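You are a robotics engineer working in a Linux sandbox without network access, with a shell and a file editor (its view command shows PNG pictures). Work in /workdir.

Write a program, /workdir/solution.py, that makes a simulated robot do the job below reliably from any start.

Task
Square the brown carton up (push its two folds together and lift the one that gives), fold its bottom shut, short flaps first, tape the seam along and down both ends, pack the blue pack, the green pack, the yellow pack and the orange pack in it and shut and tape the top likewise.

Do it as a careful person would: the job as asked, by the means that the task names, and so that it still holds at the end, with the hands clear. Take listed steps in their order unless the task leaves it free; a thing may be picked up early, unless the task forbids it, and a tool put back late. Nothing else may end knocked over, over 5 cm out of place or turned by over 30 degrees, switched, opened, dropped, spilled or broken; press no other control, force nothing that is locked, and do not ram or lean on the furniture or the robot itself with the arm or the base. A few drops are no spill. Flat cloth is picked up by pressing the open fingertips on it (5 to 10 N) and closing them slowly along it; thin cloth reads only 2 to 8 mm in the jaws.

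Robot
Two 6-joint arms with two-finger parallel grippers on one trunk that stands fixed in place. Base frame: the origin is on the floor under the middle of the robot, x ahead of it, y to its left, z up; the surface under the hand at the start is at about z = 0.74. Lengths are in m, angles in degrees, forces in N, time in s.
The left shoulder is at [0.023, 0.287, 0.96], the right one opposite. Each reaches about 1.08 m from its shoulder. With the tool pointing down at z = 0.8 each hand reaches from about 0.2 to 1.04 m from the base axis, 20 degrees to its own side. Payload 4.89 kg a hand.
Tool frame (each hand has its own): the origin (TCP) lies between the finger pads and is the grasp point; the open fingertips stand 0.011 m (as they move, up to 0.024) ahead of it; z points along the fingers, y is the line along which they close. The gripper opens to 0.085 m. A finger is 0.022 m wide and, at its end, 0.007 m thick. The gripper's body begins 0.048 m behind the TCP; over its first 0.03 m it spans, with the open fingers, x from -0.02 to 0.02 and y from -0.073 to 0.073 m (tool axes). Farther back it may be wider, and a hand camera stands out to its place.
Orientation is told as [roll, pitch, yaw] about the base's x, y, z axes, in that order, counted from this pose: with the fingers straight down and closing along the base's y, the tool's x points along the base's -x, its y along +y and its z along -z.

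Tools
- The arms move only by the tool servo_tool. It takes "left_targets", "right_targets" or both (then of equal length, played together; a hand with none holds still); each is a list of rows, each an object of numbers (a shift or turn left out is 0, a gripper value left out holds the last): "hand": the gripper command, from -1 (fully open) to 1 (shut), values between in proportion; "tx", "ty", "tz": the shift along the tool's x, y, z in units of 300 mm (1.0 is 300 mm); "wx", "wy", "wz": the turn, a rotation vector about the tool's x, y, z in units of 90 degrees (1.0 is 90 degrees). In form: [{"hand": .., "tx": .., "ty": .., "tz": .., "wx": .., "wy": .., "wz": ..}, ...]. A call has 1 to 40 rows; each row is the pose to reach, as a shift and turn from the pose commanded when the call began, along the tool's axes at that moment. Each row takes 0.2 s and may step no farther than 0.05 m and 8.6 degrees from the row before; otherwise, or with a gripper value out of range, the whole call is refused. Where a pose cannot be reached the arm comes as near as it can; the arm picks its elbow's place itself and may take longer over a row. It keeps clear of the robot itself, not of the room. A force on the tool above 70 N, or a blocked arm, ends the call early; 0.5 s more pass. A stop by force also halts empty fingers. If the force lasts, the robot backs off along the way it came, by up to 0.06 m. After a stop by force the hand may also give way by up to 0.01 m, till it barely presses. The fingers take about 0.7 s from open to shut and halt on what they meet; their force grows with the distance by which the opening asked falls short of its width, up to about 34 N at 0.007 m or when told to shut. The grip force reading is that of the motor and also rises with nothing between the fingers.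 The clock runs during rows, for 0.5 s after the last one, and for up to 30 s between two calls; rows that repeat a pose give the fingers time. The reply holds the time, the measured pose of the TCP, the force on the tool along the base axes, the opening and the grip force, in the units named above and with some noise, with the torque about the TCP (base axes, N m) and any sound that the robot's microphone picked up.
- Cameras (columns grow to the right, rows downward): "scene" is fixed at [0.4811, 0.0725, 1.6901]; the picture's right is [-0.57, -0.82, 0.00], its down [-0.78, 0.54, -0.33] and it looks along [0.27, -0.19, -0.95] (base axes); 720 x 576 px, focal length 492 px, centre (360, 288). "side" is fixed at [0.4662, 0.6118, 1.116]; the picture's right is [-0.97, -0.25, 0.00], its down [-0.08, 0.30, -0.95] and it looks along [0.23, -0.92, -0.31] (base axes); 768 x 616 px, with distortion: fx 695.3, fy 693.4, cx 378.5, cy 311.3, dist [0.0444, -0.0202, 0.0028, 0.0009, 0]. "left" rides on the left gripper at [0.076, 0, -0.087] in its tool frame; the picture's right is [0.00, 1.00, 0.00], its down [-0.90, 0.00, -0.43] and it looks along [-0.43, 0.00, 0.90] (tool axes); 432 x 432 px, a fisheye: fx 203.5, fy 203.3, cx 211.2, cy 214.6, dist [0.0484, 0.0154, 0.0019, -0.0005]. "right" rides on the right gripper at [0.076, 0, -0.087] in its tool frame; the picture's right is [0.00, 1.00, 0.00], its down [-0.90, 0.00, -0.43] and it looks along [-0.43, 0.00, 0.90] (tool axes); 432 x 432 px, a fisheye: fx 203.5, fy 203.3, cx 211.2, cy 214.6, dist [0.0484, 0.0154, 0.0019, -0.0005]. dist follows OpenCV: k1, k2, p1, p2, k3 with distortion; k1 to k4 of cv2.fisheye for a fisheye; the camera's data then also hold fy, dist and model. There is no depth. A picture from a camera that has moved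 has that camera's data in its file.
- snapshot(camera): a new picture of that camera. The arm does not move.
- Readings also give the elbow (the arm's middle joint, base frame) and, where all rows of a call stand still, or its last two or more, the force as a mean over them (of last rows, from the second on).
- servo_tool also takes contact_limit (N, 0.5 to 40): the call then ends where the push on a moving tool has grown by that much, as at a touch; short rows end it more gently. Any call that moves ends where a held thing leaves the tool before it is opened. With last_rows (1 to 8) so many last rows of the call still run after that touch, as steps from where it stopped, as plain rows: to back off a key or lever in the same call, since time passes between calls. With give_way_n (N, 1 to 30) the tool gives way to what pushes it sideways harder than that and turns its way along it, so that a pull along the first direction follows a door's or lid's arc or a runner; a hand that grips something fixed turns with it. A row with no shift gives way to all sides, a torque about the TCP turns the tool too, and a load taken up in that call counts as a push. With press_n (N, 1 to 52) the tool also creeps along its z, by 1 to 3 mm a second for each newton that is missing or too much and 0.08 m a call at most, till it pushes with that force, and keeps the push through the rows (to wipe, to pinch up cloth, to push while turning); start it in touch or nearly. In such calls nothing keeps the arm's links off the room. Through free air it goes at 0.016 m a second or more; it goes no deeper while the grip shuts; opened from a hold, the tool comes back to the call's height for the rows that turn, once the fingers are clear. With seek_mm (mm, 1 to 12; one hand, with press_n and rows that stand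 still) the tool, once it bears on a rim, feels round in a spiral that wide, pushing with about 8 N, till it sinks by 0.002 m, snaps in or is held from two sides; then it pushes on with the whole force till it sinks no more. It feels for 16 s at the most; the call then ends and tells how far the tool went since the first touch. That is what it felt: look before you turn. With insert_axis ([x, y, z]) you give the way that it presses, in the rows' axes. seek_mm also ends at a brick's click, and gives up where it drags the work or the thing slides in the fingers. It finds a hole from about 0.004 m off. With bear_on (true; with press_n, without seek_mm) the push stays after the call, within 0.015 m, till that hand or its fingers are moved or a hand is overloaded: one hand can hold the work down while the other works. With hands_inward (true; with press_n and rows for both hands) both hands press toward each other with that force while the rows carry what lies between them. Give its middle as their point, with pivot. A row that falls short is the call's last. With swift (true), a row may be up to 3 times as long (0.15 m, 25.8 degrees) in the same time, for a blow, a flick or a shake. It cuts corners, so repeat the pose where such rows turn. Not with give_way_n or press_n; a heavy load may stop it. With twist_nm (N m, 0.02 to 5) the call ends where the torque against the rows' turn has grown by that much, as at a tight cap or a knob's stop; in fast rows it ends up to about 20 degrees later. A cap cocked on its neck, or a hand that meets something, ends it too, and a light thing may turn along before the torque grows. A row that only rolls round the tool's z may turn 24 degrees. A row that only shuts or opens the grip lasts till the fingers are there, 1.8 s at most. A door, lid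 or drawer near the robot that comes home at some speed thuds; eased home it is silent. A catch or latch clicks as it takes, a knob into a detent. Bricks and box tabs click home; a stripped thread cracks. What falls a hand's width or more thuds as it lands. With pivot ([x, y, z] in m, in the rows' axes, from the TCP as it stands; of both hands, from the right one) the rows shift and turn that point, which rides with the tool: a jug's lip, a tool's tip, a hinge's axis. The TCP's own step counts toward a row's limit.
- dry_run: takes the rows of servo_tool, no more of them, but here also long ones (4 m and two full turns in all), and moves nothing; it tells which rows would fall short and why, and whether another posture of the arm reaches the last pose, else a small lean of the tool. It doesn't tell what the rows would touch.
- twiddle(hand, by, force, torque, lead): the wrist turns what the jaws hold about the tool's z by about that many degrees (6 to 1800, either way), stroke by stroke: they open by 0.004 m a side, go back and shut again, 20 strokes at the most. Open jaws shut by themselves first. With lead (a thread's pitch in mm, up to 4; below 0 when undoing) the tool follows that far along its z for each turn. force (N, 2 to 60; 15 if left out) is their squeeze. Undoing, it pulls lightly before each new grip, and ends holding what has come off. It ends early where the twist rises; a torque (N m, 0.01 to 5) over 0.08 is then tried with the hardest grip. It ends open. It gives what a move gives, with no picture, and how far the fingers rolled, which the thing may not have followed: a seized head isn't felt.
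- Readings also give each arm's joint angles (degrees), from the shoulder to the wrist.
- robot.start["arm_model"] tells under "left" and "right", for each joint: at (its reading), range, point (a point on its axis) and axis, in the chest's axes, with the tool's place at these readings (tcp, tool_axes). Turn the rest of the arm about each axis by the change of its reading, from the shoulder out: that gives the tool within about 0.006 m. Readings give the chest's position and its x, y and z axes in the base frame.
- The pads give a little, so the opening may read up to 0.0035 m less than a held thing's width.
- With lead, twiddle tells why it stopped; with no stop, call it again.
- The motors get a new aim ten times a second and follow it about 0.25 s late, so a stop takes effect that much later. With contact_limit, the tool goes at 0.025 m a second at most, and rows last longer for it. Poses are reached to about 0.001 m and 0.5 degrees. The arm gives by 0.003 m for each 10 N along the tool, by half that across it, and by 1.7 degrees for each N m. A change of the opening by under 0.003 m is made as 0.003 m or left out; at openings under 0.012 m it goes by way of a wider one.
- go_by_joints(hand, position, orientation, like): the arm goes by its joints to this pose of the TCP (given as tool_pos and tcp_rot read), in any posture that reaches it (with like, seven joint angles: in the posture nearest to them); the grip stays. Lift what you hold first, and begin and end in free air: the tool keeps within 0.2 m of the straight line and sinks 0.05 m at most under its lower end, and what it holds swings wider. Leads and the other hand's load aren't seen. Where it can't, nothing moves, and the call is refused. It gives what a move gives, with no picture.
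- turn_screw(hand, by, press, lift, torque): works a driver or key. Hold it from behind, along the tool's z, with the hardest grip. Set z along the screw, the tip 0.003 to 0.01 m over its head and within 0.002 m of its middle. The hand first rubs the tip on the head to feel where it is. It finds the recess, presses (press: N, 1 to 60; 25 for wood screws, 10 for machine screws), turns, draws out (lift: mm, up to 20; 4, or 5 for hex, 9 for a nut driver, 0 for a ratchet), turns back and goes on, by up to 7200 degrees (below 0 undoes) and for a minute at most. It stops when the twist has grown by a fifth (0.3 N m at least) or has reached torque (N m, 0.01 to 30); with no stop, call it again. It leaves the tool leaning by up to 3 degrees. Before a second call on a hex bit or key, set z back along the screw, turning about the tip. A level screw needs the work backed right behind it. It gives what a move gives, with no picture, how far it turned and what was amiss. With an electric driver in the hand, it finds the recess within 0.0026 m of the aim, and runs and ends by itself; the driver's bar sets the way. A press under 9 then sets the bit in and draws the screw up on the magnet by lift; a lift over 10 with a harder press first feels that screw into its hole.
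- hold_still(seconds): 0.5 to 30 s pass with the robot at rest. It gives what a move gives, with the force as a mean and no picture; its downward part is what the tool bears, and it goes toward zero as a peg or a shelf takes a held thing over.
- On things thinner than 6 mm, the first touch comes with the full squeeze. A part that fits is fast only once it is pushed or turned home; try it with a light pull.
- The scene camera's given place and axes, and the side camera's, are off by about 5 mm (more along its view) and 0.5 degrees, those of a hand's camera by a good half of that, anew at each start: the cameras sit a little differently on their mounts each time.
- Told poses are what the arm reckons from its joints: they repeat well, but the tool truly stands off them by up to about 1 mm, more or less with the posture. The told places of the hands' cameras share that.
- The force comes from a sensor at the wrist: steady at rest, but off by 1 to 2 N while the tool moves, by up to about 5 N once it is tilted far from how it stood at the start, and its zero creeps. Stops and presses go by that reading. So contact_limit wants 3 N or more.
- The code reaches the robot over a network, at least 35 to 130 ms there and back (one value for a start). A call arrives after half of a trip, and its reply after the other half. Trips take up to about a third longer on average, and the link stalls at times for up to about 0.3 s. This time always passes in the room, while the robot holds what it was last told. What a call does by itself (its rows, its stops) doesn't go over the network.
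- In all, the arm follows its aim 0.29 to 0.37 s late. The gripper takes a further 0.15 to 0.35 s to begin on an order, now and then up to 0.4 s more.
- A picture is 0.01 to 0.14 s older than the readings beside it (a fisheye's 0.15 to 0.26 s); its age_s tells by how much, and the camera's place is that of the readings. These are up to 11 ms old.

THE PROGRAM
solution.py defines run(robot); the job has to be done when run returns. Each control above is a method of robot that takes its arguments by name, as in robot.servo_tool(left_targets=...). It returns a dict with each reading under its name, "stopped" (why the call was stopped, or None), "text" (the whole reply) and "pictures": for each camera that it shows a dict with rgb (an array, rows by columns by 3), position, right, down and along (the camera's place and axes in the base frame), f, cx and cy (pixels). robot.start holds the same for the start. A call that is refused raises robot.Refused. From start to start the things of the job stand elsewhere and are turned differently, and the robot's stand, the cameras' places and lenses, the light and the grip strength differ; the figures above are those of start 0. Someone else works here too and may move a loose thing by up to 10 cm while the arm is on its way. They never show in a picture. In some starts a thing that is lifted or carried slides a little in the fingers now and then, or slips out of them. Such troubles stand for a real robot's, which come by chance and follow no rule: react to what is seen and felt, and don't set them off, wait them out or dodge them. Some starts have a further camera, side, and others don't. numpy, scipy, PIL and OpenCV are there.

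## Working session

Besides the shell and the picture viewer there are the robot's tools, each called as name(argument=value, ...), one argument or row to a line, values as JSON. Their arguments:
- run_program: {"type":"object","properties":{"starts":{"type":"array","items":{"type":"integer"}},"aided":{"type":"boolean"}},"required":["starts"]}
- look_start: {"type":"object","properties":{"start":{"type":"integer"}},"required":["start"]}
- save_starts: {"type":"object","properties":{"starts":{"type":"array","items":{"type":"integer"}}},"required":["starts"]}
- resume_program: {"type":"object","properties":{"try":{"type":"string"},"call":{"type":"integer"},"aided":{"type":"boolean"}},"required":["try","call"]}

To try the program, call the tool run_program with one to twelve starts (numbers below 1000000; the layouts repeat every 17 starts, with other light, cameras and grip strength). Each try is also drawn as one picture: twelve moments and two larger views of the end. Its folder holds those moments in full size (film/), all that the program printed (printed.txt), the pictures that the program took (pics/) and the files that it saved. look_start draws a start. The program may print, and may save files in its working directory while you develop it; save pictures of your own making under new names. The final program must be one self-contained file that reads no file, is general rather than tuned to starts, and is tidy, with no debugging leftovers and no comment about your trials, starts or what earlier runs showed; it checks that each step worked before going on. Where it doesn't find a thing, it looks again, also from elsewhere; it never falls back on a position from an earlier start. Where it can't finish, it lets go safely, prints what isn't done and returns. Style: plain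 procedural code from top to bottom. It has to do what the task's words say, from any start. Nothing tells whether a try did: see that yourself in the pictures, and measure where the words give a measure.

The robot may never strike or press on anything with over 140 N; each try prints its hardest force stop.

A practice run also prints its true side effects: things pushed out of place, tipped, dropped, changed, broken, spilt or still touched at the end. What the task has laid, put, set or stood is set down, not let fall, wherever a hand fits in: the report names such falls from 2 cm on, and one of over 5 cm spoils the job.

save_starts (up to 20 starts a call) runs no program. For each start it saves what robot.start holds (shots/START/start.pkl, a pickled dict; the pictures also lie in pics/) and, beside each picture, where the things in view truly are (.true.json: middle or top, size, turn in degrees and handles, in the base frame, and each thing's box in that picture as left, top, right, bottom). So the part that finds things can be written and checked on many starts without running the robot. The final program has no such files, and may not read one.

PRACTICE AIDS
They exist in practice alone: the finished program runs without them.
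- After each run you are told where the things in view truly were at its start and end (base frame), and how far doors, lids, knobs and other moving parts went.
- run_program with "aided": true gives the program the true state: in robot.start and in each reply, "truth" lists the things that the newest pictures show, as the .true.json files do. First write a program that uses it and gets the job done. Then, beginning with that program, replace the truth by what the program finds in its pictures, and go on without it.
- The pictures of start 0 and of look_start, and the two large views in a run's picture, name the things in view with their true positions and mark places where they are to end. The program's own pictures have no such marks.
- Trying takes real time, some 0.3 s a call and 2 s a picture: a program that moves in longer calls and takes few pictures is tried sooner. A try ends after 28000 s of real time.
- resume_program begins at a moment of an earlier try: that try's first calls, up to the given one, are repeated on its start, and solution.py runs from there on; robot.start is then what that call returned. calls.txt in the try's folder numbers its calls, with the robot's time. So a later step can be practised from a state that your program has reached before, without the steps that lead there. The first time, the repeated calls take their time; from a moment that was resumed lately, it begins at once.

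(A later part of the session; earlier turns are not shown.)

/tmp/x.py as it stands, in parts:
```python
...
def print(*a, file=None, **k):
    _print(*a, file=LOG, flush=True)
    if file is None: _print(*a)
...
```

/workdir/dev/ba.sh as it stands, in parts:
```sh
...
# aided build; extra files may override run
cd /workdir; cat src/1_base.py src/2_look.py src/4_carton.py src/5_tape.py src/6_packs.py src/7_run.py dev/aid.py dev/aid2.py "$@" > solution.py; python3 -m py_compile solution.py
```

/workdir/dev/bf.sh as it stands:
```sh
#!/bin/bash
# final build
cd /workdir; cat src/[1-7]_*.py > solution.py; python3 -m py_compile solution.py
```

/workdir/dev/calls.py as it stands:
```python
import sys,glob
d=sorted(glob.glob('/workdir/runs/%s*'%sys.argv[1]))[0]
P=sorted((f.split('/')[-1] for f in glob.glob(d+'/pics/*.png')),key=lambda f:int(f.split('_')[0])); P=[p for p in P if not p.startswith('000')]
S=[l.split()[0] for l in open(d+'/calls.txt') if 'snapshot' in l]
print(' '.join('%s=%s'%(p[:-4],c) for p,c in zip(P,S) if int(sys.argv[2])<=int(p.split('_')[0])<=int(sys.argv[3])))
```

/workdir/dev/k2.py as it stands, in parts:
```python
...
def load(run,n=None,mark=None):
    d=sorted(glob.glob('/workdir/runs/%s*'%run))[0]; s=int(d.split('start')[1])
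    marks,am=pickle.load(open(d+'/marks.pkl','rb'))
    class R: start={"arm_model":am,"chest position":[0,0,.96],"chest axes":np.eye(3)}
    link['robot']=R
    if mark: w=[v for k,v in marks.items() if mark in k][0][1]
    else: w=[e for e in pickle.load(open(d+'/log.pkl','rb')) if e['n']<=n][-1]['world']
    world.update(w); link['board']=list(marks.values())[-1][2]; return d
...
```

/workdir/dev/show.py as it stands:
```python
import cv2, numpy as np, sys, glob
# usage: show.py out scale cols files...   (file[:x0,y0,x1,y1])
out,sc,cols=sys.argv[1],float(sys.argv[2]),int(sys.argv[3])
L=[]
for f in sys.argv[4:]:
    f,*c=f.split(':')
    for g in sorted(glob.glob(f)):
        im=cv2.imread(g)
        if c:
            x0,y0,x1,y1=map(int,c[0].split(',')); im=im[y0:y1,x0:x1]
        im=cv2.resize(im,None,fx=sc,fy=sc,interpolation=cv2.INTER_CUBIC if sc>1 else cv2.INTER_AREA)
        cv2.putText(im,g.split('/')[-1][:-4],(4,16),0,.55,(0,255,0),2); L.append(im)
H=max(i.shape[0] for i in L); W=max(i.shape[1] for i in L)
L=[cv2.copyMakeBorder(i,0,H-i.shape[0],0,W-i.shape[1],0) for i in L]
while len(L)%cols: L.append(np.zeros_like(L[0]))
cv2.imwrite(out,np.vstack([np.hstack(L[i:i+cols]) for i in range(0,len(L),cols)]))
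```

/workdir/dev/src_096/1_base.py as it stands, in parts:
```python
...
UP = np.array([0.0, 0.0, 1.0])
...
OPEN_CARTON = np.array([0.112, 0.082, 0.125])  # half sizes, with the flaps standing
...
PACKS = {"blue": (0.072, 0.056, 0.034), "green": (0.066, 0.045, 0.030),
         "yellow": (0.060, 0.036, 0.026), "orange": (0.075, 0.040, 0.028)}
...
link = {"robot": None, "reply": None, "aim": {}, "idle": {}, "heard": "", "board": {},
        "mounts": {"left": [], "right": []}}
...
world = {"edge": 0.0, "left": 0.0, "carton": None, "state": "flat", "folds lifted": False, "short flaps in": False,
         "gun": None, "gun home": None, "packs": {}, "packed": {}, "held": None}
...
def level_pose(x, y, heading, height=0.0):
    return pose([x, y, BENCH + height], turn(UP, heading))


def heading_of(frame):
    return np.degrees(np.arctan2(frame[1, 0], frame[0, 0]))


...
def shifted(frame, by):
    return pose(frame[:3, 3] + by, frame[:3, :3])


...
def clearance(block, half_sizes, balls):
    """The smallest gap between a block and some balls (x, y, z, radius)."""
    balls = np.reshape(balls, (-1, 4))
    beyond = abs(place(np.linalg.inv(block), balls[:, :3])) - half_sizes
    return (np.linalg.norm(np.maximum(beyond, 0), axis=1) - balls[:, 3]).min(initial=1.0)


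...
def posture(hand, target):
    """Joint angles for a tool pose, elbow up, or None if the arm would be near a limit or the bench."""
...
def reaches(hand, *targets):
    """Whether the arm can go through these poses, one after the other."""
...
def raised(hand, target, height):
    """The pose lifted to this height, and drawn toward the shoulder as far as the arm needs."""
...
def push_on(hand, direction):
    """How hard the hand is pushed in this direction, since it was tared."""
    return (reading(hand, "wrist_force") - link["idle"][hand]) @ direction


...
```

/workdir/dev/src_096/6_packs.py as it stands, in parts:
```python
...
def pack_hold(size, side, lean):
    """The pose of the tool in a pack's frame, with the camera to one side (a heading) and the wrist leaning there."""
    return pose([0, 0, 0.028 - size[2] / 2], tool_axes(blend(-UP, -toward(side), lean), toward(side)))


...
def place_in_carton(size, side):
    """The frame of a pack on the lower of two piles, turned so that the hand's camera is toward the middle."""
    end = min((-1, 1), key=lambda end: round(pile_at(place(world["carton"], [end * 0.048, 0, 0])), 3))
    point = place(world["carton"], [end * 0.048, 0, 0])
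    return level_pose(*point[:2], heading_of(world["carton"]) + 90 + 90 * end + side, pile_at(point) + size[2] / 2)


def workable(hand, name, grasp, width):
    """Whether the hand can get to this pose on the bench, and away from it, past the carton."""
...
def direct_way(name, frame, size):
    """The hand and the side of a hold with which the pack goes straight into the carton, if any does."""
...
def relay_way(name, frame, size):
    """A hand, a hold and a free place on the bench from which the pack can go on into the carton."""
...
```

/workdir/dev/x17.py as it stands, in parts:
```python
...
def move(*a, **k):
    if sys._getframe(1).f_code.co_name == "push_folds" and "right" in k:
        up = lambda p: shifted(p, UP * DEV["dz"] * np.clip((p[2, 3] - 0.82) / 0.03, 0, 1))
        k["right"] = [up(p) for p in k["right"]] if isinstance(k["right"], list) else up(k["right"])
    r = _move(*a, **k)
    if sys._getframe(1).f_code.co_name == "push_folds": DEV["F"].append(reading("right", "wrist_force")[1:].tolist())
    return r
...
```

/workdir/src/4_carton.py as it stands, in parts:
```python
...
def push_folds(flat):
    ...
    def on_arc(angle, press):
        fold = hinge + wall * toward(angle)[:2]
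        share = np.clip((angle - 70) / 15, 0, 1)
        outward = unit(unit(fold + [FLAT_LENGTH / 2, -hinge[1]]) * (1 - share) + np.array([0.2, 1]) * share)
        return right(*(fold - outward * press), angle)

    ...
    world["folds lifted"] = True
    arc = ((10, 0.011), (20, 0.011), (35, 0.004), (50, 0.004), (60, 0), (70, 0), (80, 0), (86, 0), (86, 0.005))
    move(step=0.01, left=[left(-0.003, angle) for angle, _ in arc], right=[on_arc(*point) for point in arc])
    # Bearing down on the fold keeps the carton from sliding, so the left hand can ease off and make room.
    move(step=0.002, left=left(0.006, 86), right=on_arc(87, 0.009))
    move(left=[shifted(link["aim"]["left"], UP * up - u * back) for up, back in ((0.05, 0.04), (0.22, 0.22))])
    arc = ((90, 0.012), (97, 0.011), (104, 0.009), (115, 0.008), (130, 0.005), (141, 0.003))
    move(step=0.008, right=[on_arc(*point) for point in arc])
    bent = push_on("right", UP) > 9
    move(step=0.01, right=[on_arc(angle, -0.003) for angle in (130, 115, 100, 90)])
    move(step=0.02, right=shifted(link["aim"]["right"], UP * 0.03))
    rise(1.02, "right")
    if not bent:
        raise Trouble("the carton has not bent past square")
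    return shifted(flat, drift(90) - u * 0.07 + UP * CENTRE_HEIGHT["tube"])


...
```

run_program(
  starts=[182,135,177],
  aided=true,
)

```text
start 182: the program ran to its end; ended at 106 s after 48 calls; force stops 0; side effects: none; picture: runs/104_start182/film.png
truly, at the start (base frame, m): brown carton middle [0.741, -0.242, 0.742], turned -88.0 degrees; blue pack middle [0.645, -0.05, 0.757], turned 126.0 degrees; brown carton inside top [0.699, -0.243, 0.818], turned -88.0 degrees; green pack middle [0.749, -0.062, 0.755], turned 92.0 degrees; yellow pack middle [0.87, -0.078, 0.753], turned -127.0 degrees; orange pack middle [0.8, 0.068, 0.754], turned -160.0 degrees; brown carton back bottom flap middle [0.66, -0.394, 0.751], turned to 0.0 degrees (shut 90.0, open 0.0); brown carton right bottom flap middle [0.664, -0.424, 0.744], turned to -0.0 degrees (shut 90.0, open 0.0); brown carton back wall middle [0.746, -0.391, 0.751], turned to 178.0 degrees (shut 90.0, open 0.0); brown carton right wall middle [0.747, -0.422, 0.744], turned to 2.0 degrees (shut 90.0, open 0.0); brown carton front bottom flap middle [0.654, -0.245, 0.742], turned to 0.0 degrees (shut 90.0, open 0.0); brown carton left bottom flap middle [0.657, -0.214, 0.748], turned to 0.0 degrees (shut 90.0, open 0.0); brown carton right top flap middle [0.829, -0.419, 0.744], turned to -0.0 degrees (shut 90.0, open 0.0); brown carton back top flap middle [0.832, -0.389, 0.751], turned to 0.0 degrees (shut 90.0, open 0.0); red tape gun middle [0.77, -0.635, 0.769], turned -7.0 degrees; brown carton left wall middle [0.74, -0.212, 0.748], turned to 2.0 degrees (shut 90.0, open 0.0)
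truly, at the end (base frame, m): blue pack middle [0.645, -0.05, 0.757], turned 126.0 degrees; brown carton inside top [0.59, -0.308, 0.818], turned -90.0 degrees; green pack middle [0.749, -0.062, 0.755], turned 92.0 degrees; yellow pack middle [0.87, -0.078, 0.753], turned -127.0 degrees; orange pack middle [0.8, 0.068, 0.754], turned -160.0 degrees; brown carton back wall middle [0.633, -0.335, 0.893], turned to 100.8 degrees (shut 90.0, open 0.0); brown carton back bottom flap middle [0.546, -0.336, 0.893], turned to 0.0 degrees (shut 90.0, open 0.0); brown carton back top flap middle [0.719, -0.335, 0.893], turned to 0.0 degrees (shut 90.0, open 0.0); brown carton right wall middle [0.633, -0.428, 0.817], turned to 79.2 degrees (shut 90.0, open 0.0); brown carton right bottom flap middle [0.551, -0.429, 0.817], turned to 0.0 degrees (shut 90.0, open 0.0); brown carton right top flap middle [0.716, -0.427, 0.817], turned to -0.0 degrees (shut 90.0, open 0.0); brown carton left wall middle [0.632, -0.214, 0.818], turned to 79.2 degrees (shut 90.0, open 0.0); brown carton left bottom flap middle [0.549, -0.215, 0.818], turned to 0.1 degrees (shut 90.0, open 0.0); brown carton left top flap middle [0.714, -0.214, 0.818], turned to 0.0 degrees (shut 90.0, open 0.0); brown carton front bottom flap middle [0.546, -0.308, 0.742], turned to 0.2 degrees (shut 90.0, open 0.0); brown carton front top flap middle [0.719, -0.307, 0.742], turned to 0.1 degrees (shut 90.0, open 0.0)
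truly, parts that move: brown carton back bottom flap turns from 90 (shut) to 0 (open) degrees: 0 at the start, 0 to 0 on the way, 0 at the end; brown carton right bottom flap turns from 90 (shut) to 0 (open) degrees: -0 at the start, -0 to -0 on the way, 0 at the end; brown carton back wall turns from 90 (shut) to 0 (open) degrees: 178 at the start, 45 to 178 on the way, 100.8 at the end; brown carton right wall turns from 90 (shut) to 0 (open) degrees: 2 at the start, 2 to 135 on the way, 79.2 at the end; brown carton front bottom flap turns from 90 (shut) to 0 (open) degrees: 0 at the start, 0 to 0.2 on the way, 0.2 at the end; brown carton left bottom flap turns from 90 (shut) to 0 (open) degrees: 0 at the start, 0 to 0.1 on the way, 0.1 at the end; brown carton right top flap turns from 90 (shut) to 0 (open) degrees: -0 at the start, -0 to -0 on the way, -0 at the end; brown carton back top flap turns from 90 (shut) to 0 (open) degrees: 0 at the start, 0 to 0 on the way, 0 at the end
OK [[-4.6, 10.8], [-1.7, 1.7], [-10.4, 18.6], [-0.5, 0.1]]

start 135: the program ran to its end; ended at 103 s after 46 calls; force stops 0; side effects: none; picture: runs/104_start135/film.png
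truly, at the start (base frame, m): brown carton middle [0.785, -0.122, 0.742], turned -69.0 degrees; blue pack middle [0.665, 0.065, 0.757], turned -115.0 degrees; brown carton inside top [0.745, -0.137, 0.818], turned -69.0 degrees; green pack middle [0.795, 0.107, 0.755], turned -18.0 degrees; yellow pack middle [0.938, 0.098, 0.753], turned 48.0 degrees; orange pack middle [0.743, 0.206, 0.754], turned 43.0 degrees; brown carton back bottom flap middle [0.758, -0.293, 0.751], turned to 0.0 degrees (shut 90.0, open 0.0); brown carton front bottom flap middle [0.704, -0.153, 0.742], turned to 0.0 degrees (shut 90.0, open 0.0); brown carton right bottom flap middle [0.772, -0.32, 0.744], turned to -0.0 degrees (shut 90.0, open 0.0); brown carton left bottom flap middle [0.697, -0.124, 0.748], turned to 0.0 degrees (shut 90.0, open 0.0); brown carton back wall middle [0.838, -0.262, 0.751], turned to 178.0 degrees (shut 90.0, open 0.0); brown carton right wall middle [0.849, -0.29, 0.744], turned to 2.0 degrees (shut 90.0, open 0.0); brown carton left wall middle [0.774, -0.094, 0.748], turned to 2.0 degrees (shut 90.0, open 0.0); brown carton back top flap middle [0.919, -0.231, 0.751], turned to 0.0 degrees (shut 90.0, open 0.0); brown carton right top flap middle [0.926, -0.26, 0.744], turned to -0.0 degrees (shut 90.0, open 0.0); brown carton front top flap middle [0.865, -0.091, 0.742], turned to 0.0 degrees (shut 90.0, open 0.0)
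truly, at the end (base frame, m): blue pack middle [0.665, 0.065, 0.757], turned -115.0 degrees; brown carton inside top [0.631, -0.195, 0.818], turned -88.0 degrees; green pack middle [0.795, 0.107, 0.755], turned -18.0 degrees; yellow pack middle [0.938, 0.098, 0.753], turned 48.0 degrees; orange pack middle [0.743, 0.206, 0.754], turned 43.0 degrees; brown carton back wall middle [0.674, -0.225, 0.892], turned to 102.2 degrees (shut 90.0, open 0.0); brown carton back bottom flap middle [0.588, -0.228, 0.892], turned to 0.0 degrees (shut 90.0, open 0.0); brown carton back top flap middle [0.76, -0.223, 0.892], turned to 0.0 degrees (shut 90.0, open 0.0); brown carton right wall middle [0.677, -0.316, 0.817], turned to 77.8 degrees (shut 90.0, open 0.0); brown carton right bottom flap middle [0.594, -0.318, 0.816], turned to 0.0 degrees (shut 90.0, open 0.0); brown carton right top flap middle [0.759, -0.314, 0.816], turned to -0.0 degrees (shut 90.0, open 0.0); brown carton left wall middle [0.67, -0.103, 0.817], turned to 77.8 degrees (shut 90.0, open 0.0); brown carton left bottom flap middle [0.588, -0.105, 0.817], turned to 0.0 degrees (shut 90.0, open 0.0); brown carton left top flap middle [0.753, -0.1, 0.817], turned to 0.0 degrees (shut 90.0, open 0.0); brown carton front bottom flap middle [0.587, -0.196, 0.742], turned to 0.2 degrees (shut 90.0, open 0.0); brown carton front top flap middle [0.759, -0.191, 0.742], turned to 0.0 degrees (shut 90.0, open 0.0)
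truly, parts that move: brown carton back bottom flap turns from 90 (shut) to 0 (open) degrees: 0 at the start, 0 to 0 on the way, 0 at the end; brown carton front bottom flap turns from 90 (shut) to 0 (open) degrees: 0 at the start, 0 to 0.2 on the way, 0.2 at the end; brown carton right bottom flap turns from 90 (shut) to 0 (open) degrees: -0 at the start, -0 to -0 on the way, 0 at the end; brown carton left bottom flap turns from 90 (shut) to 0 (open) degrees: 0 at the start, 0 to 0 on the way, 0 at the end; brown carton back wall turns from 90 (shut) to 0 (open) degrees: 178 at the start, 45 to 178 on the way, 102.2 at the end; brown carton right wall turns from 90 (shut) to 0 (open) degrees: 2 at the start, 2 to 135 on the way, 77.8 at the end; brown carton left wall turns from 90 (shut) to 0 (open) degrees: 2 at the start, 2 to 135 on the way, 77.8 at the end; brown carton back top flap turns from 90 (shut) to 0 (open) degrees: 0 at the start, 0 to 0 on the way, 0 at the end
OK [[-4.7, 11.0], [-1.8, 2.3], [-7.7, 13.5], [-1.4, 1.0]]

start 177: the program ran to its end; ended at 105 s after 46 calls; force stops 0; side effects: none; picture: runs/104_start177/film.png
truly, at the start (base frame, m): blue pack middle [0.805, 0.122, 0.757], turned 61.0 degrees; brown carton inside top [0.836, -0.193, 0.818], turned -74.0 degrees; green pack middle [0.864, 0.014, 0.755], turned 45.0 degrees; yellow pack middle [0.916, 0.112, 0.753], turned -76.0 degrees; orange pack middle [1.002, 0.0, 0.754], turned -66.0 degrees; brown carton front bottom flap middle [0.793, -0.205, 0.742], turned to 0.0 degrees (shut 90.0, open 0.0); brown carton left bottom flap middle [0.789, -0.175, 0.748], turned to 0.0 degrees (shut 90.0, open 0.0); brown carton back bottom flap middle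 [0.834, -0.349, 0.751], turned to 0.0 degrees (shut 90.0, open 0.0); brown carton right bottom flap middle [0.846, -0.377, 0.744], turned to -0.0 degrees (shut 90.0, open 0.0); brown carton left wall middle [0.868, -0.153, 0.748], turned to 2.0 degrees (shut 90.0, open 0.0); brown carton back wall middle [0.917, -0.326, 0.751], turned to 178.0 degrees (shut 90.0, open 0.0)
truly, at the end (base frame, m): brown carton middle [0.77, -0.21, 0.742], turned -88.0 degrees; blue pack middle [0.805, 0.122, 0.757], turned 61.0 degrees; brown carton inside top [0.728, -0.211, 0.818], turned -88.0 degrees; green pack middle [0.864, 0.014, 0.755], turned 45.0 degrees; yellow pack middle [0.916, 0.112, 0.753], turned -76.0 degrees; orange pack middle [1.002, 0.0, 0.754], turned -66.0 degrees; brown carton back wall middle [0.771, -0.244, 0.892], turned to 103.1 degrees (shut 90.0, open 0.0); brown carton back bottom flap middle [0.685, -0.247, 0.892], turned to 0.0 degrees (shut 90.0, open 0.0); brown carton back top flap middle [0.857, -0.241, 0.892], turned to 0.0 degrees (shut 90.0, open 0.0); brown carton right wall middle [0.774, -0.334, 0.816], turned to 76.9 degrees (shut 90.0, open 0.0); brown carton right bottom flap middle [0.692, -0.337, 0.816], turned to 0.0 degrees (shut 90.0, open 0.0); brown carton right top flap middle [0.857, -0.33, 0.816], turned to -0.0 degrees (shut 90.0, open 0.0); brown carton left wall middle [0.766, -0.12, 0.817], turned to 76.9 degrees (shut 90.0, open 0.0); brown carton left bottom flap middle [0.684, -0.123, 0.817], turned to 0.3 degrees (shut 90.0, open 0.0); brown carton left top flap middle [0.849, -0.117, 0.817], turned to 0.0 degrees (shut 90.0, open 0.0); brown carton front bottom flap middle [0.683, -0.213, 0.742], turned to 0.2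 degrees (shut 90.0, open 0.0)
truly, parts that move: brown carton front bottom flap turns from 90 (shut) to 0 (open) degrees: 0 at the start, 0 to 0.2 on the way, 0.2 at the end; brown carton left bottom flap turns from 90 (shut) to 0 (open) degrees: 0 at the start, 0 to 0.3 on the way, 0.3 at the end; brown carton back bottom flap turns from 90 (shut) to 0 (open) degrees: 0 at the start, 0 to 0 on the way, 0 at the end; brown carton right bottom flap turns from 90 (shut) to 0 (open) degrees: -0 at the start, -0 to -0 on the way, 0 at the end; brown carton left wall turns from 90 (shut) to 0 (open) degrees: 2 at the start, 2 to 135 on the way, 76.9 at the end; brown carton back wall turns from 90 (shut) to 0 (open) degrees: 178 at the start, 45 to 178 on the way, 103.1 at the end; brown carton right wall turns from 90 (shut) to 0 (open) degrees: 2 at the start, 2 to 135 on the way, 76.9 at the end; brown carton back top flap turns from 90 (shut) to 0 (open) degrees: 0 at the start, 0 to 0 on the way, 0 at the end
FAIL the carton has not bent past square [[-2.7, 8.0], [-0.8, 0.9], [-4.7, 8.2], [0.7, -1.9]]
```

```bash
cd /workdir && python3 - <<'E'
p='src/4_carton.py'; s=open(p).read()
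old='''    bent = push_on("right", UP) > 9
    move(step=0.01, right=[on_arc(angle, -0.003) for angle in (130, 115, 100, 90)])
'''
new='''    at_stop = push_on("right", UP)
    move(step=0.01, right=[on_arc(angle, -0.003) for angle in (130, 115, 100, 90)])
    bent = at_stop - push_on("right", UP) > 5
'''
assert old in s
open(p,'w').write(s.replace(old,new))
E
cat src/6_packs.py
```

```text
# ---------------------------------------------------------------- packing

def pack_hold(size, side, lean):
    """The pose of the tool in a pack's frame, with the camera to one side (a heading) and the wrist leaning there."""
    return pose([0, 0, 0.028 - size[2] / 2], tool_axes(blend(-UP, -toward(side), lean), toward(side)))


def held_width(size, side):
    return size[0] if side % 180 else size[1]


def room_for(balls, name):
    """The smallest gap between some balls and the carton or a pack other than the named one."""
    blocks = [(frame, np.array(size) / 2) for other, (frame, size) in world["packs"].items() if other != name]
    return min(clearance(*block, balls) for block in blocks + [(world["carton"], OPEN_CARTON)])


def arm_clearance(hand, name, target, opening):
    """The smallest gap between an arm at this pose and the carton, the other packs and the bench; -1 out of reach."""
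    angles = posture(hand, target)
    if angles is None:
        return -1.0
    apart = (min(opening, OPEN) + FINGER_THICKNESS) / 2
    tips = grid([-0.01, 0.01], [-apart, apart], [0.01], [0.0]).reshape(-1, 4)
    body, tips = (np.column_stack([place(target, balls[:, :3]), balls[:, 3]]) for balls in (HAND_BALLS, tips))
    balls = np.vstack([body, arm_balls(hand, angles)])
    return min(room_for(np.vstack([balls, tips]), name), *(balls[:, 2] - balls[:, 3] - BENCH))


def place_in_carton(size, side):
    """The frame of a pack on the lower of two piles, turned so that the hand's camera is toward the middle."""
    end = min((-1, 1), key=lambda end: round(pile_at(place(world["carton"], [end * 0.048, 0, 0])), 3))
    point = place(world["carton"], [end * 0.048, 0, 0])
    return level_pose(*point[:2], heading_of(world["carton"]) + 90 + 90 * end + side, pile_at(point) + size[2] / 2)


def workable(hand, name, grasp, width):
    """Whether the hand can get to this pose on the bench, and away from it, past the carton."""
    hover = shifted(grasp, UP * 0.09)
    if any(arm_clearance(hand, name, stop, width + 0.02) < 0.004 for stop in (grasp, hover)):
        return False
    way = [[*point, 0.05] for point in np.linspace(hover[:3, 3], raised(hand, hover, 0.99)[:3, 3], 5)]
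    return clearance(world["carton"], OPEN_CARTON, way) > 0


def direct_way(name, frame, size):
    """The hand and the side of a hold with which the pack goes straight into the carton, if any does."""
    ways = []
    for hand, side in [(hand, side) for hand in HANDS for side in (0, 180)]:
        hold = pack_hold(size, side, 12)
        grasp, inside = frame @ hold, place_in_carton(size, side) @ hold
        if workable(hand, name, grasp, size[1]) and reaches(hand, inside, shifted(inside, UP * 0.2)):
            ways.append((min(arm_clearance(hand, name, grasp, SHUT), 0.02), posture(hand, grasp)[2], hand, side))
    return (*max(ways)[2:], 12, None) if ways else None


def free_for_pack(name, point, room):
    """Whether a pack at this point is well on the bench, this far from the other things."""
    return (0.05 < point[0] - world["edge"] < 0.34 and point[1] < world["left"]
            and clearance(pose(point, np.eye(3)), np.zeros(3), pack_balls(but=name) + gun_balls()) > room
            and clearance(world["carton"], OPEN_CARTON, [*point, 0]) > room)


def relay_way(name, frame, size):
    """A hand, a hold and a free place on the bench from which the pack can go on into the carton."""
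    spots = grid(world["edge"] + np.arange(0.06, 0.22, 0.05), np.arange(-0.45, 0.25, 0.03), [frame[2, 3]])
    spots = sorted((spot for spot in spots.reshape(-1, 3) if free_for_pack(name, spot, 0.05)),
                   key=lambda spot: np.linalg.norm(spot - frame[:3, 3]) + 2 * np.linalg.norm(spot - shoulder("right"))
                   - free_for_pack(name, spot, 0.075))
    for hand, side, lean in [(hand, side, lean) for sides in ((0, 180), (90, 270))
                             for lean in (12, -10, 25, -25, 38, -38) for hand in HANDS for side in sides]:
        hold, width = pack_hold(size, side, lean), held_width(size, side)
        if width > OPEN - 0.012 or not workable(hand, name, frame @ hold, width):
            continue
        for spot in [spot for spot in spots if hand == "right" or spot[1] > world["carton"][1, 3]]:
            for goal in [pose(spot, turn(UP, heading_of(frame) + swing)) for swing in (0, 30, -30, 60, -60, 90, -90)]:
                if workable(hand, name, goal @ hold, width) and direct_way(name, goal, size):
                    return hand, side, lean, goal
    return None


def pushing_path(frame, size, slide, axes):
    """The poses in which shut fingers come down behind a pack, slide it and leave again."""
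    back = -unit(slide)
    overhang = max(0.0, back @ axes[:, 2]) / -axes[2, 2] * (size[2] - 0.008)
    behind = frame[:3, 3] + UP * (0.016 - size[2] / 2) + back * (abs(back @ frame[:3, :3]) @ size / 2 + overhang)
    on, loose, away = touching(behind, back, axes, SHUT), back * 0.008, -axes[:, 2]
    return [shifted(on, by) for by in (loose + away * 0.15, loose + away * 0.05, loose,
                                       slide, slide + loose, slide + loose + away * 0.15)]


def slide_way(name, frame, size):
    """A slide that gives the hands more room at a pack or brings it nearer; with a hand and its path."""
    def merit(slide):
        room = max(arm_clearance(hand, name, shifted(frame, slide) @ pack_hold(size, side, lean), size[1] + 0.02)
                   for hand in HANDS for side in (0, 180) for lean in (12, -25, 25))
        return np.clip(room, -0.03, 0.02) - 0.1 * np.linalg.norm(frame[:3, 3] + slide - shoulder("left"))

    def free(slide):
        footprint = place(frame, grid(*[np.linspace(-1, 1, 5) * (span / 2 - 0.004) for span in size[:2]], [0]))
        swept = [[*(point + slide * share), 0] for point in footprint.reshape(-1, 3) for share in (0.4, 0.7, 1.0)]
        return room_for(swept, name) > 0 and free_for_pack(name, frame[:3, 3] + slide, 0.0)

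    slides = [frame[:3, :3] @ toward(side) * length for side in (0, 90, 180, 270) for length in (0.04, 0.07, 0.1)]
    slants = [tool_axes(toward(heading) * lean - UP, toward(heading + camera)) for lean in (0.2, 0.5, 0.9, 1.2)
              for camera in (180, 0) for heading in sorted(range(-150, 151, 30), key=abs)]
    for slide in sorted(filter(free, slides), key=merit, reverse=True):
        for hand, axes in [(hand, axes) for axes in slants for hand in HANDS]:
            path = pushing_path(frame, size, slide, axes)
            if all(arm_clearance(hand, name, stop, SHUT) > 0.008 for stop in path[::-1]):
                return slide, hand, path
    raise Trouble(f"the {name} pack cannot be reached")


def slide_pack(name, frame, size):
    """Pushes a pack that neither hand can take to a better place."""
    slide, hand, path = slide_way(name, frame, size)
    grip(**{hand: SHUT})
    come_down(0.99, **{hand: path[0]})
    move(step=0.02, **{hand: path[1]})
    if move(step=0.005, touch=6, **{hand: path[2]}):
        raise Trouble(f"the fingers find no room behind the {name} pack")
    move(step=0.008, **{hand: path[3:]})
    world["packs"][name] = shifted(frame, slide), size
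    rise(0.99, hand)
    park(hand)


def take_pack(name):
    """Picks a pack up. Returns the side of the hold and, if it cannot go straight in, a place to relay it to."""
    frame, size = world["packs"][name]
    for _ in range(5):
        way = direct_way(name, frame, size) or relay_way(name, frame, size)
        if way is None:
            slide_pack(name, frame, size)
            see_carton("upright", reach=0.05, swing=15)
            park("right")
            frame, size = see_pack(name)
            continue
        hand, side, lean, relay = way
        hold, width = pack_hold(size, side, lean), held_width(size, side)
        grip(**{hand: width + 0.02})
        come_down(1.0, **{hand: shifted(frame @ hold, UP * 0.09)})
        seen = note_packs(snapshot(hand), name)
        if seen is not None and world["packs"][name][1] == size:
            seen = min((seen, seen @ pose([0, 0, 0], turn(UP, 180))), key=lambda one: gap_between(frame, one)[1])
            shift, angle = gap_between(frame, seen)
            if shift < 0.02 and angle < 12:
                frame = seen
                break
        rise(1.0, hand)
        park(hand)
        frame, size = see_pack(name)
    else:
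        raise Trouble(f"the {name} pack cannot be reached")
    move(step=0.02, **{hand: shifted(frame @ hold, UP * 0.04)})
    if move(step=0.005, touch=6, **{hand: frame @ hold}):
        raise Trouble(f"the fingers have come down on the {name} pack")
    grip(**{hand: SHUT})
    if not grips(hand, width):
        raise Trouble(f"the {name} pack is not between the fingers")
    world["packs"][name] = frame, size
    world["held"] = {"name": f"{name} pack", "hand": hand, "width": width, "pack": name, "hold": hold, "from": frame}
    move(step=0.015, **{hand: shifted(frame @ hold, UP * 0.08)})
    rise(0.99, hand)
    return side, relay


def set_down(goal, clear):
    """Lowers the held pack, upright over the last stretch (clear), onto what lies under the goal, and lets go."""
    name, hand, hold, width = (world["held"][key] for key in ("pack", "hand", "hold", "width"))
    travel(**{hand: raised(hand, goal @ hold, 0.99)})
    world["packs"][name] = goal, world["packs"][name][1]
    move(step=0.02, **{hand: [shifted(goal @ hold, UP * above) for above in (clear, 0.03)]})
    move(step=0.004, touch=3, **{hand: shifted(goal @ hold, -UP * 0.015)})
    world["held"] = None
    grip(**{hand: width + 0.012})
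    move(step=0.02, **{hand: shifted(goal @ hold, UP * clear)})
    rise(0.99, hand)
    park(hand)


def pack_one(name):
    """Moves a pack till it is seen in the carton."""
    park(*HANDS)
    for _ in range(4):
        if in_carton(see_pack(name)[0][:3, 3]):
            world["packed"][name] = world["packs"].pop(name)
            return
        side, relay = take_pack(name)
        if relay is None:
            set_down(place_in_carton(world["packs"][name][1], side), 0.19)
        else:
            set_down(relay, 0.09)
    raise Trouble(f"the {name} pack is not in the carton")
```

```bash
cd /workdir && ls runs/096_start188/pics/*.png | xargs -n1 basename | awk -F_ '$1>240 && $1<380' | tr '\n' ' '; echo; python3 dev/calls.py 096_start188 240 380
```

```text
249_right.png 251_right.png 262_right.png 263_right.png 273_right.png 276_left.png 281_left.png 286_right.png 301_right.png 305_left.png 310_right.png 325_right.png 328_left.png 334_left.png 349_left.png 354_right.png 369_right.png 372_left.png 377_right.png 
249_right=210 251_right=212 262_right=221 263_right=222 273_right=231 276_left=234 281_left=238 286_right=243 301_right=257 305_left=260 310_right=265 325_right=279 328_left=282 334_left=287 349_left=301 354_right=306 369_right=320 372_left=323 377_right=328
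```

```bash
cd /workdir && python3 dev/show.py /tmp/a.png 1 3 runs/096_start188/pics/{273_right,276_left,281_left,286_right,301_right,305_left}.png; sed -n 232,262p runs/096_start188/calls.txt | awk '{printf "%s(%s,%s) ", $1,$2,substr($4,1,4)}'
```

```text
232(509.3,serv) 233(514.3,serv) 234(514.3,snap) 235(520.5,serv) 236(522.4,serv) 237(527.4,serv) 238(527.5,snap) 239(533.7,serv) 240(534.9,serv) 241(540.5,serv) 242(543.1,serv) 243(543.2,snap) 244(545.3,serv) 245(547.6,serv) 246(549.8,serv) 247(551.7,serv) 248(553.6,serv) 249(558.3,serv) 250(561.0,serv) 251(563.6,serv) 252(565.0,serv) 253(567.6,serv) 254(568.8,serv) 255(575.1,serv) 256(579.4,serv) 257(579.5,snap) 258(584.7,serv) 259(590.4,serv) 260(590.5,snap) 261(597.1,serv) 262(599.0,serv) 
```

View /tmp/a.png

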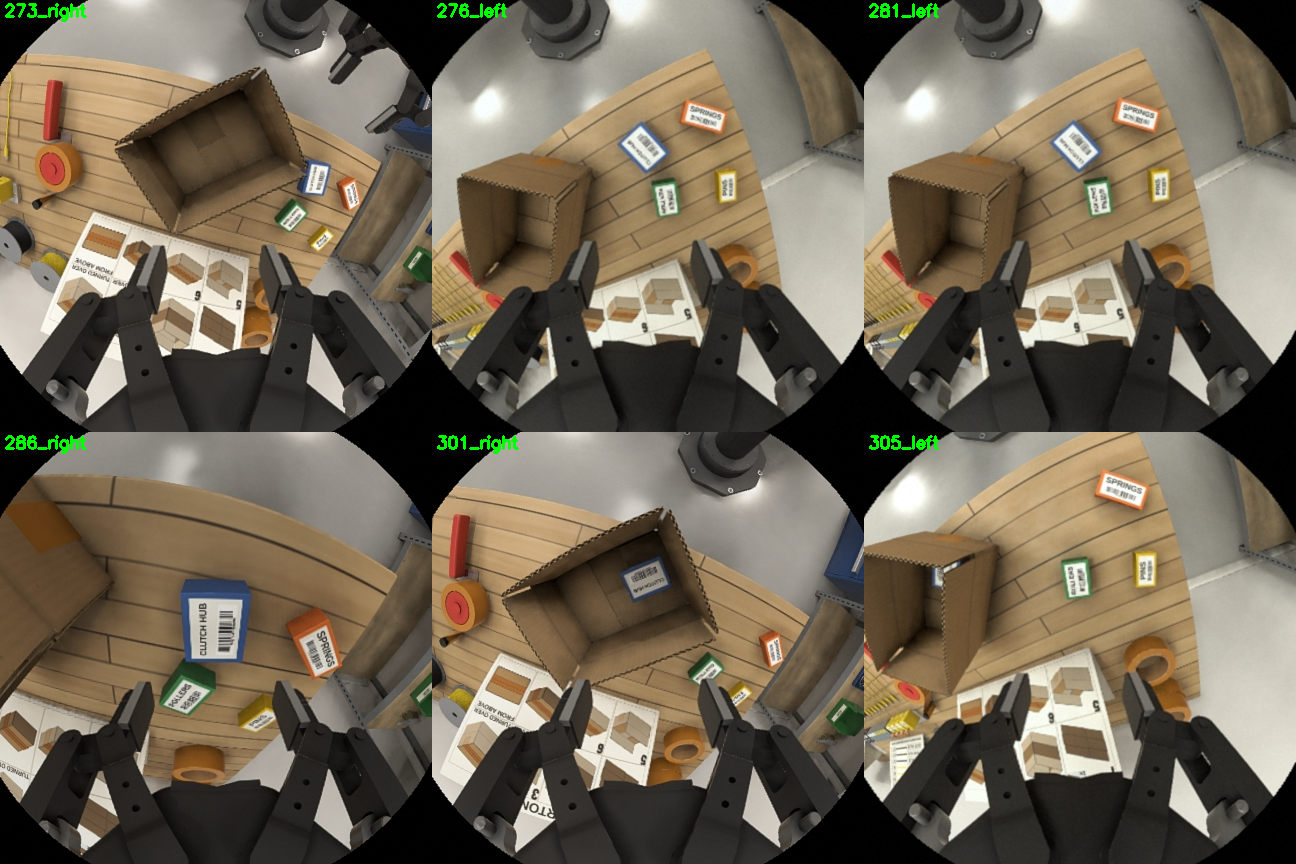

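```bash
cd /workdir && cat dev/k2.py | head -30; cat > dev/k10.py <<'E'
import sys,pickle,glob,types,numpy as np
from multiprocessing import Pool
exec(''.join(open(f).read() for f in sorted(glob.glob('/workdir/src/[1-7]_*.py'))))
marks,am=pickle.load(open('/workdir/runs/097_start182/marks.pkl','rb'))
link['robot']=types.SimpleNamespace(start={"arm_model":am,"chest position":[0,0,.96],"chest axes":np.eye(3)})
def one(seed):
    rng=np.random.default_rng(seed); edge=rng.uniform(.55,.71)
    world.update(edge=edge,left=.3,carton=level_pose(max(edge+.115,.71),rng.uniform(-.3,-.1),-45+rng.uniform(-2,2),.0515),gun=level_pose(edge+.2,-.58,5,.029),packed={})
    name=list(PACKS)[seed%4]; size=PACKS[name]
    frame=level_pose(edge+rng.uniform(.06,.3),world['carton'][1,3]+rng.uniform(.17,.36),rng.uniform(-180,180),size[2]/2); world['packs']={name:(frame,size)}
    way=direct_way(name,frame,size) or relay_way(name,frame,size)
    if way is None: return 'slide'
    hand,side,lean,relay=way; hold=pack_hold(size,side,lean); g=frame@hold; h=shifted(g,UP*.09); bad=[]
    if not reaches(hand,raised(hand,h,1.0),h,g): bad.append('come')
    if not reaches(hand,g,shifted(g,UP*.08),raised(hand,shifted(g,UP*.09),.99)): bad.append('rise')
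    goal,clear=(place_in_carton(size,side),.19) if relay is None else (relay,.09); G=goal@hold
    if not reaches(hand,raised(hand,G,.99),shifted(G,UP*clear),G): bad.append('set')
    if bad: print(seed,bad,way[:3],relay is None,frame[:2,3].round(2),round(heading_of(frame)),[None if (p:=posture(hand,t)) is None else p.round() for t in ((raised(hand,h,1.0),h,g) if bad!=['set'] else (raised(hand,G,.99),shifted(G,UP*clear),G))])
    return 'bad' if bad else 'direct' if relay is None else 'relay'
if __name__=='__main__':
    import collections
    print(am['right']['range'])
    print(collections.Counter(Pool(4).map(one,range(int(sys.argv[1])))))
E
OMP_NUM_THREADS=1 OPENBLAS_NUM_THREADS=1 timeout 550 python3 dev/k10.py 600 | cut -c1-260 | tail -25
```

```text
import sys,pickle,glob,re,time; sys.path.insert(0,'/workdir/dev')
for f in ('1_base','2_look','3_see','4_carton','5_tape','6_packs'): exec(compile(open(f'/workdir/src/{f}.py').read(),f,'exec'))
np.set_printoptions(precision=3,suppress=True,linewidth=150)
def load(run,n=None,mark=None):
    d=sorted(glob.glob('/workdir/runs/%s*'%run))[0]; s=int(d.split('start')[1])
    marks,am=pickle.load(open(d+'/marks.pkl','rb'))
    class R: start={"arm_model":am,"chest position":[0,0,.96],"chest axes":np.eye(3)}
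    link['robot']=R
    if mark: w=[v for k,v in marks.items() if mark in k][0][1]
    else: w=[e for e in pickle.load(open(d+'/log.pkl','rb')) if e['n']<=n][-1]['world']
    world.update(w); link['board']=list(marks.values())[-1][2]; return d
import json
def pic(f):
    p=json.load(open(f[:-4]+'.json')); p['rgb']=cv2.imread(f)[...,::-1].copy()
    for k in ('position','right','down','along'): p[k]=np.array(p[k])
    cam=f[:-4].split('_')[-1]; return with_tints(p,cam)
[[-170.0, 170.0], [-95.0, 112.0], [0.0, 0.0], [2.0, 164.0], [-66.0, 273.0], [-170.0, 170.0], [-175.0, 175.0]]
Counter({'direct': 403, 'relay': 183, 'slide': 14})
```

```bash
cd /workdir && cat > dev/k11.py <<'E'
exec(open('/workdir/dev/k10.py').read().split('def one')[0])
world.update(edge=.6,left=.3,carton=level_pose(.768,-.19,-45.5,.0515),gun=level_pose(.865,-.53,2,.029),packed={}); size=PACKS['blue']
for hd in np.arange(-170,-162,.5):
    frame=level_pose(.76,.042,hd,size[2]/2); world['packs']={'blue':(frame,size)}
    hand,side,lean,relay=direct_way('blue',frame,size); h=shifted(frame@pack_hold(size,side,lean),UP*.09)
    print(hd,hand,side,posture(hand,h)[5].round(1),reaches(hand,raised(hand,h,1.0)),end=' | ')
E
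python3 dev/k11.py; python3 - <<'E'
p='/workdir/src/6_packs.py'; s=open(p).read()
old='''    way = [[*point, 0.05] for point in np.linspace(hover[:3, 3], raised(hand, hover, 0.99)[:3, 3], 5)]
    return clearance(world["carton"], OPEN_CARTON, way) > 0
'''
new='''    top = raised(hand, hover, 1.0)
    way = [[*point, 0.05] for point in np.linspace(hover[:3, 3], top[:3, 3], 5)]
    return reaches(hand, top, hover, grasp) and clearance(world["carton"], OPEN_CARTON, way) > 0
'''
assert old in s; s=s.replace(old,new)
old='''        if workable(hand, name, grasp, size[1]) and reaches(hand, inside, shifted(inside, UP * 0.2)):
'''
new='''        if (workable(hand, name, grasp, size[1]) and reaches(hand, inside, shifted(inside, UP * 0.2))
                and reaches(hand, inside, raised(hand, inside, 0.99))):
'''
assert old in s; s=s.replace(old,new); open(p,'w').write(s)
E
echo; echo; python3 dev/k11.py; echo; OMP_NUM_THREADS=1 OPENBLAS_NUM_THREADS=1 timeout 500 python3 dev/k10.py 600 | cut -c1-260 | tail -3
```

```text
-170.0 right 180 -166.9 True | -169.5 right 180 -167.3 True | -169.0 right 180 -167.8 True | -168.5 right 180 -168.2 True | -168.0 right 180 -168.7 True | -167.5 right 180 -169.2 True | -167.0 right 180 -169.6 True | -166.5 right 180 -170.1 True | -166.0 right 180 -170.6 True | -165.5 right 0 10.1 True | -165.0 right 0 9.6 True | -164.5 right 0 9.1 True | -164.0 right 0 8.6 True | -163.5 right 0 8.1 True | -163.0 right 0 7.5 True | -162.5 right 0 7.0 True | 

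-170.0 right 180 -166.9 True | -169.5 right 180 -167.3 True | -169.0 right 180 -167.8 True | -168.5 right 180 -168.2 True | -168.0 right 180 -168.7 True | -167.5 right 180 -169.2 True | -167.0 right 180 -169.6 True | -166.5 right 180 -170.1 True | -166.0 right 180 -170.6 True | -165.5 right 0 10.1 True | -165.0 right 0 9.6 True | -164.5 right 0 9.1 True | -164.0 right 0 8.6 True | -163.5 right 0 8.1 True | -163.0 right 0 7.5 True | -162.5 right 0 7.0 True | 
[[-170.0, 170.0], [-95.0, 112.0], [0.0, 0.0], [2.0, 164.0], [-66.0, 273.0], [-170.0, 170.0], [-175.0, 175.0]]
Counter({'direct': 403, 'relay': 183, 'slide': 14})
```

```bash
cd /workdir && cat > dev/k11.py <<'E'
import sys
exec(open('/workdir/dev/k10.py').read().split('def one')[0].replace('/workdir/src/',sys.argv[1]))
world.update(edge=.6,left=.3,carton=level_pose(.768,-.19,-45.5,.0515),gun=level_pose(.865,-.53,2,.029),packed={}); size=PACKS['blue']
for hd in np.arange(-166,-165.3,.04):
    frame=level_pose(.76,.042,hd,size[2]/2); world['packs']={'blue':(frame,size)}
    hand,side,lean,relay=direct_way('blue',frame,size); h=shifted(frame@pack_hold(size,side,lean),UP*.09); t=raised(hand,h,1.0)
    print('%.2f'%hd,side,posture(hand,h)[5].round(2),reaches(hand,t),'%.3f'%np.linalg.norm((t-h)[:2,3]),end=' | ')
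E
python3 dev/k11.py /workdir/dev/src_096/; echo; echo; python3 dev/k11.py /workdir/src/
```

```text
-166.00 180 -170.56 True 0.030 | -165.96 180 -170.59 True 0.030 | -165.92 180 -170.63 True 0.030 | -165.88 180 -170.67 False 0.000 | -165.84 180 -170.7 False 0.000 | -165.80 180 -170.74 False 0.000 | -165.76 180 -170.78 False 0.000 | -165.72 180 -170.81 False 0.000 | -165.68 180 -170.85 False 0.000 | -165.64 180 -170.89 False 0.000 | -165.60 180 -170.93 False 0.000 | -165.56 180 -170.96 False 0.000 | -165.52 180 -171.0 False 0.000 | -165.48 0 10.12 True 0.000 | -165.44 0 10.07 True 0.000 | -165.40 0 10.03 True 0.000 | -165.36 0 9.99 True 0.000 | -165.32 0 9.95 True 0.000 | 

-166.00 180 -170.56 True 0.030 | -165.96 180 -170.59 True 0.030 | -165.92 180 -170.63 True 0.030 | -165.88 0 10.53 True 0.000 | -165.84 0 10.49 True 0.000 | -165.80 0 10.45 True 0.000 | -165.76 0 10.41 True 0.000 | -165.72 0 10.37 True 0.000 | -165.68 0 10.32 True 0.000 | -165.64 0 10.28 True 0.000 | -165.60 0 10.24 True 0.000 | -165.56 0 10.2 True 0.000 | -165.52 0 10.16 True 0.000 | -165.48 0 10.12 True 0.000 | -165.44 0 10.07 True 0.000 | -165.40 0 10.03 True 0.000 | -165.36 0 9.99 True 0.000 | -165.32 0 9.95 True 0.000 | 
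```

```bash
cd /workdir && bash dev/bf.sh && awk 'length>120' solution.py | wc -l && cp solution.py dev/final_105.py && cp -r src dev/src_105 && diff dev/final_096.py dev/final_105.py
```

```text
0
966c966
<         axes = tool_axes(blend(-UP, u, np.interp(angle, [10, 86, 96, 120, 140], [0, 42, 55, 55, 45])), u)
---
>         axes = tool_axes(blend(-UP, u, np.interp(angle, [10, 86, 90, 97, 120, 140], [0, 42, 42, 55, 55, 45])), u)
986,987c986,987
<     # Bearing down on the fold keeps the carton from sliding, while the left hand eases off and up to the stop.
<     move(step=0.002, left=left(0.006, 86), right=on_arc(86, 0.006))
---
>     # Bearing down on the fold keeps the carton from sliding, so the left hand can ease off and make room.
>     move(step=0.002, left=left(0.006, 86), right=on_arc(87, 0.009))
989,991c989,991
<     move(step=0.008, right=[on_arc(*point) for point in ((90, 0.007), (96, 0.008), (104, 0.008), (115, 0.008),
<                                                          (130, 0.005), (141, 0.003))])
<     bent = push_on("right", UP) > 9
---
>     arc = ((90, 0.012), (97, 0.011), (104, 0.009), (115, 0.008), (130, 0.005), (141, 0.003))
>     move(step=0.008, right=[on_arc(*point) for point in arc])
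>     at_stop = push_on("right", UP)
992a993
>     bent = at_stop - push_on("right", UP) > 5
1451,1452c1452,1454
<     way = [[*point, 0.05] for point in np.linspace(hover[:3, 3], raised(hand, hover, 0.99)[:3, 3], 5)]
<     return clearance(world["carton"], OPEN_CARTON, way) > 0
---
>     top = raised(hand, hover, 1.0)
>     way = [[*point, 0.05] for point in np.linspace(hover[:3, 3], top[:3, 3], 5)]
>     return reaches(hand, top, hover, grasp) and clearance(world["carton"], OPEN_CARTON, way) > 0
1461c1463,1464
<         if workable(hand, name, grasp, size[1]) and reaches(hand, inside, shifted(inside, UP * 0.2)):
---
>         if (workable(hand, name, grasp, size[1]) and reaches(hand, inside, shifted(inside, UP * 0.2))
>                 and reaches(hand, inside, raised(hand, inside, 0.99))):
```

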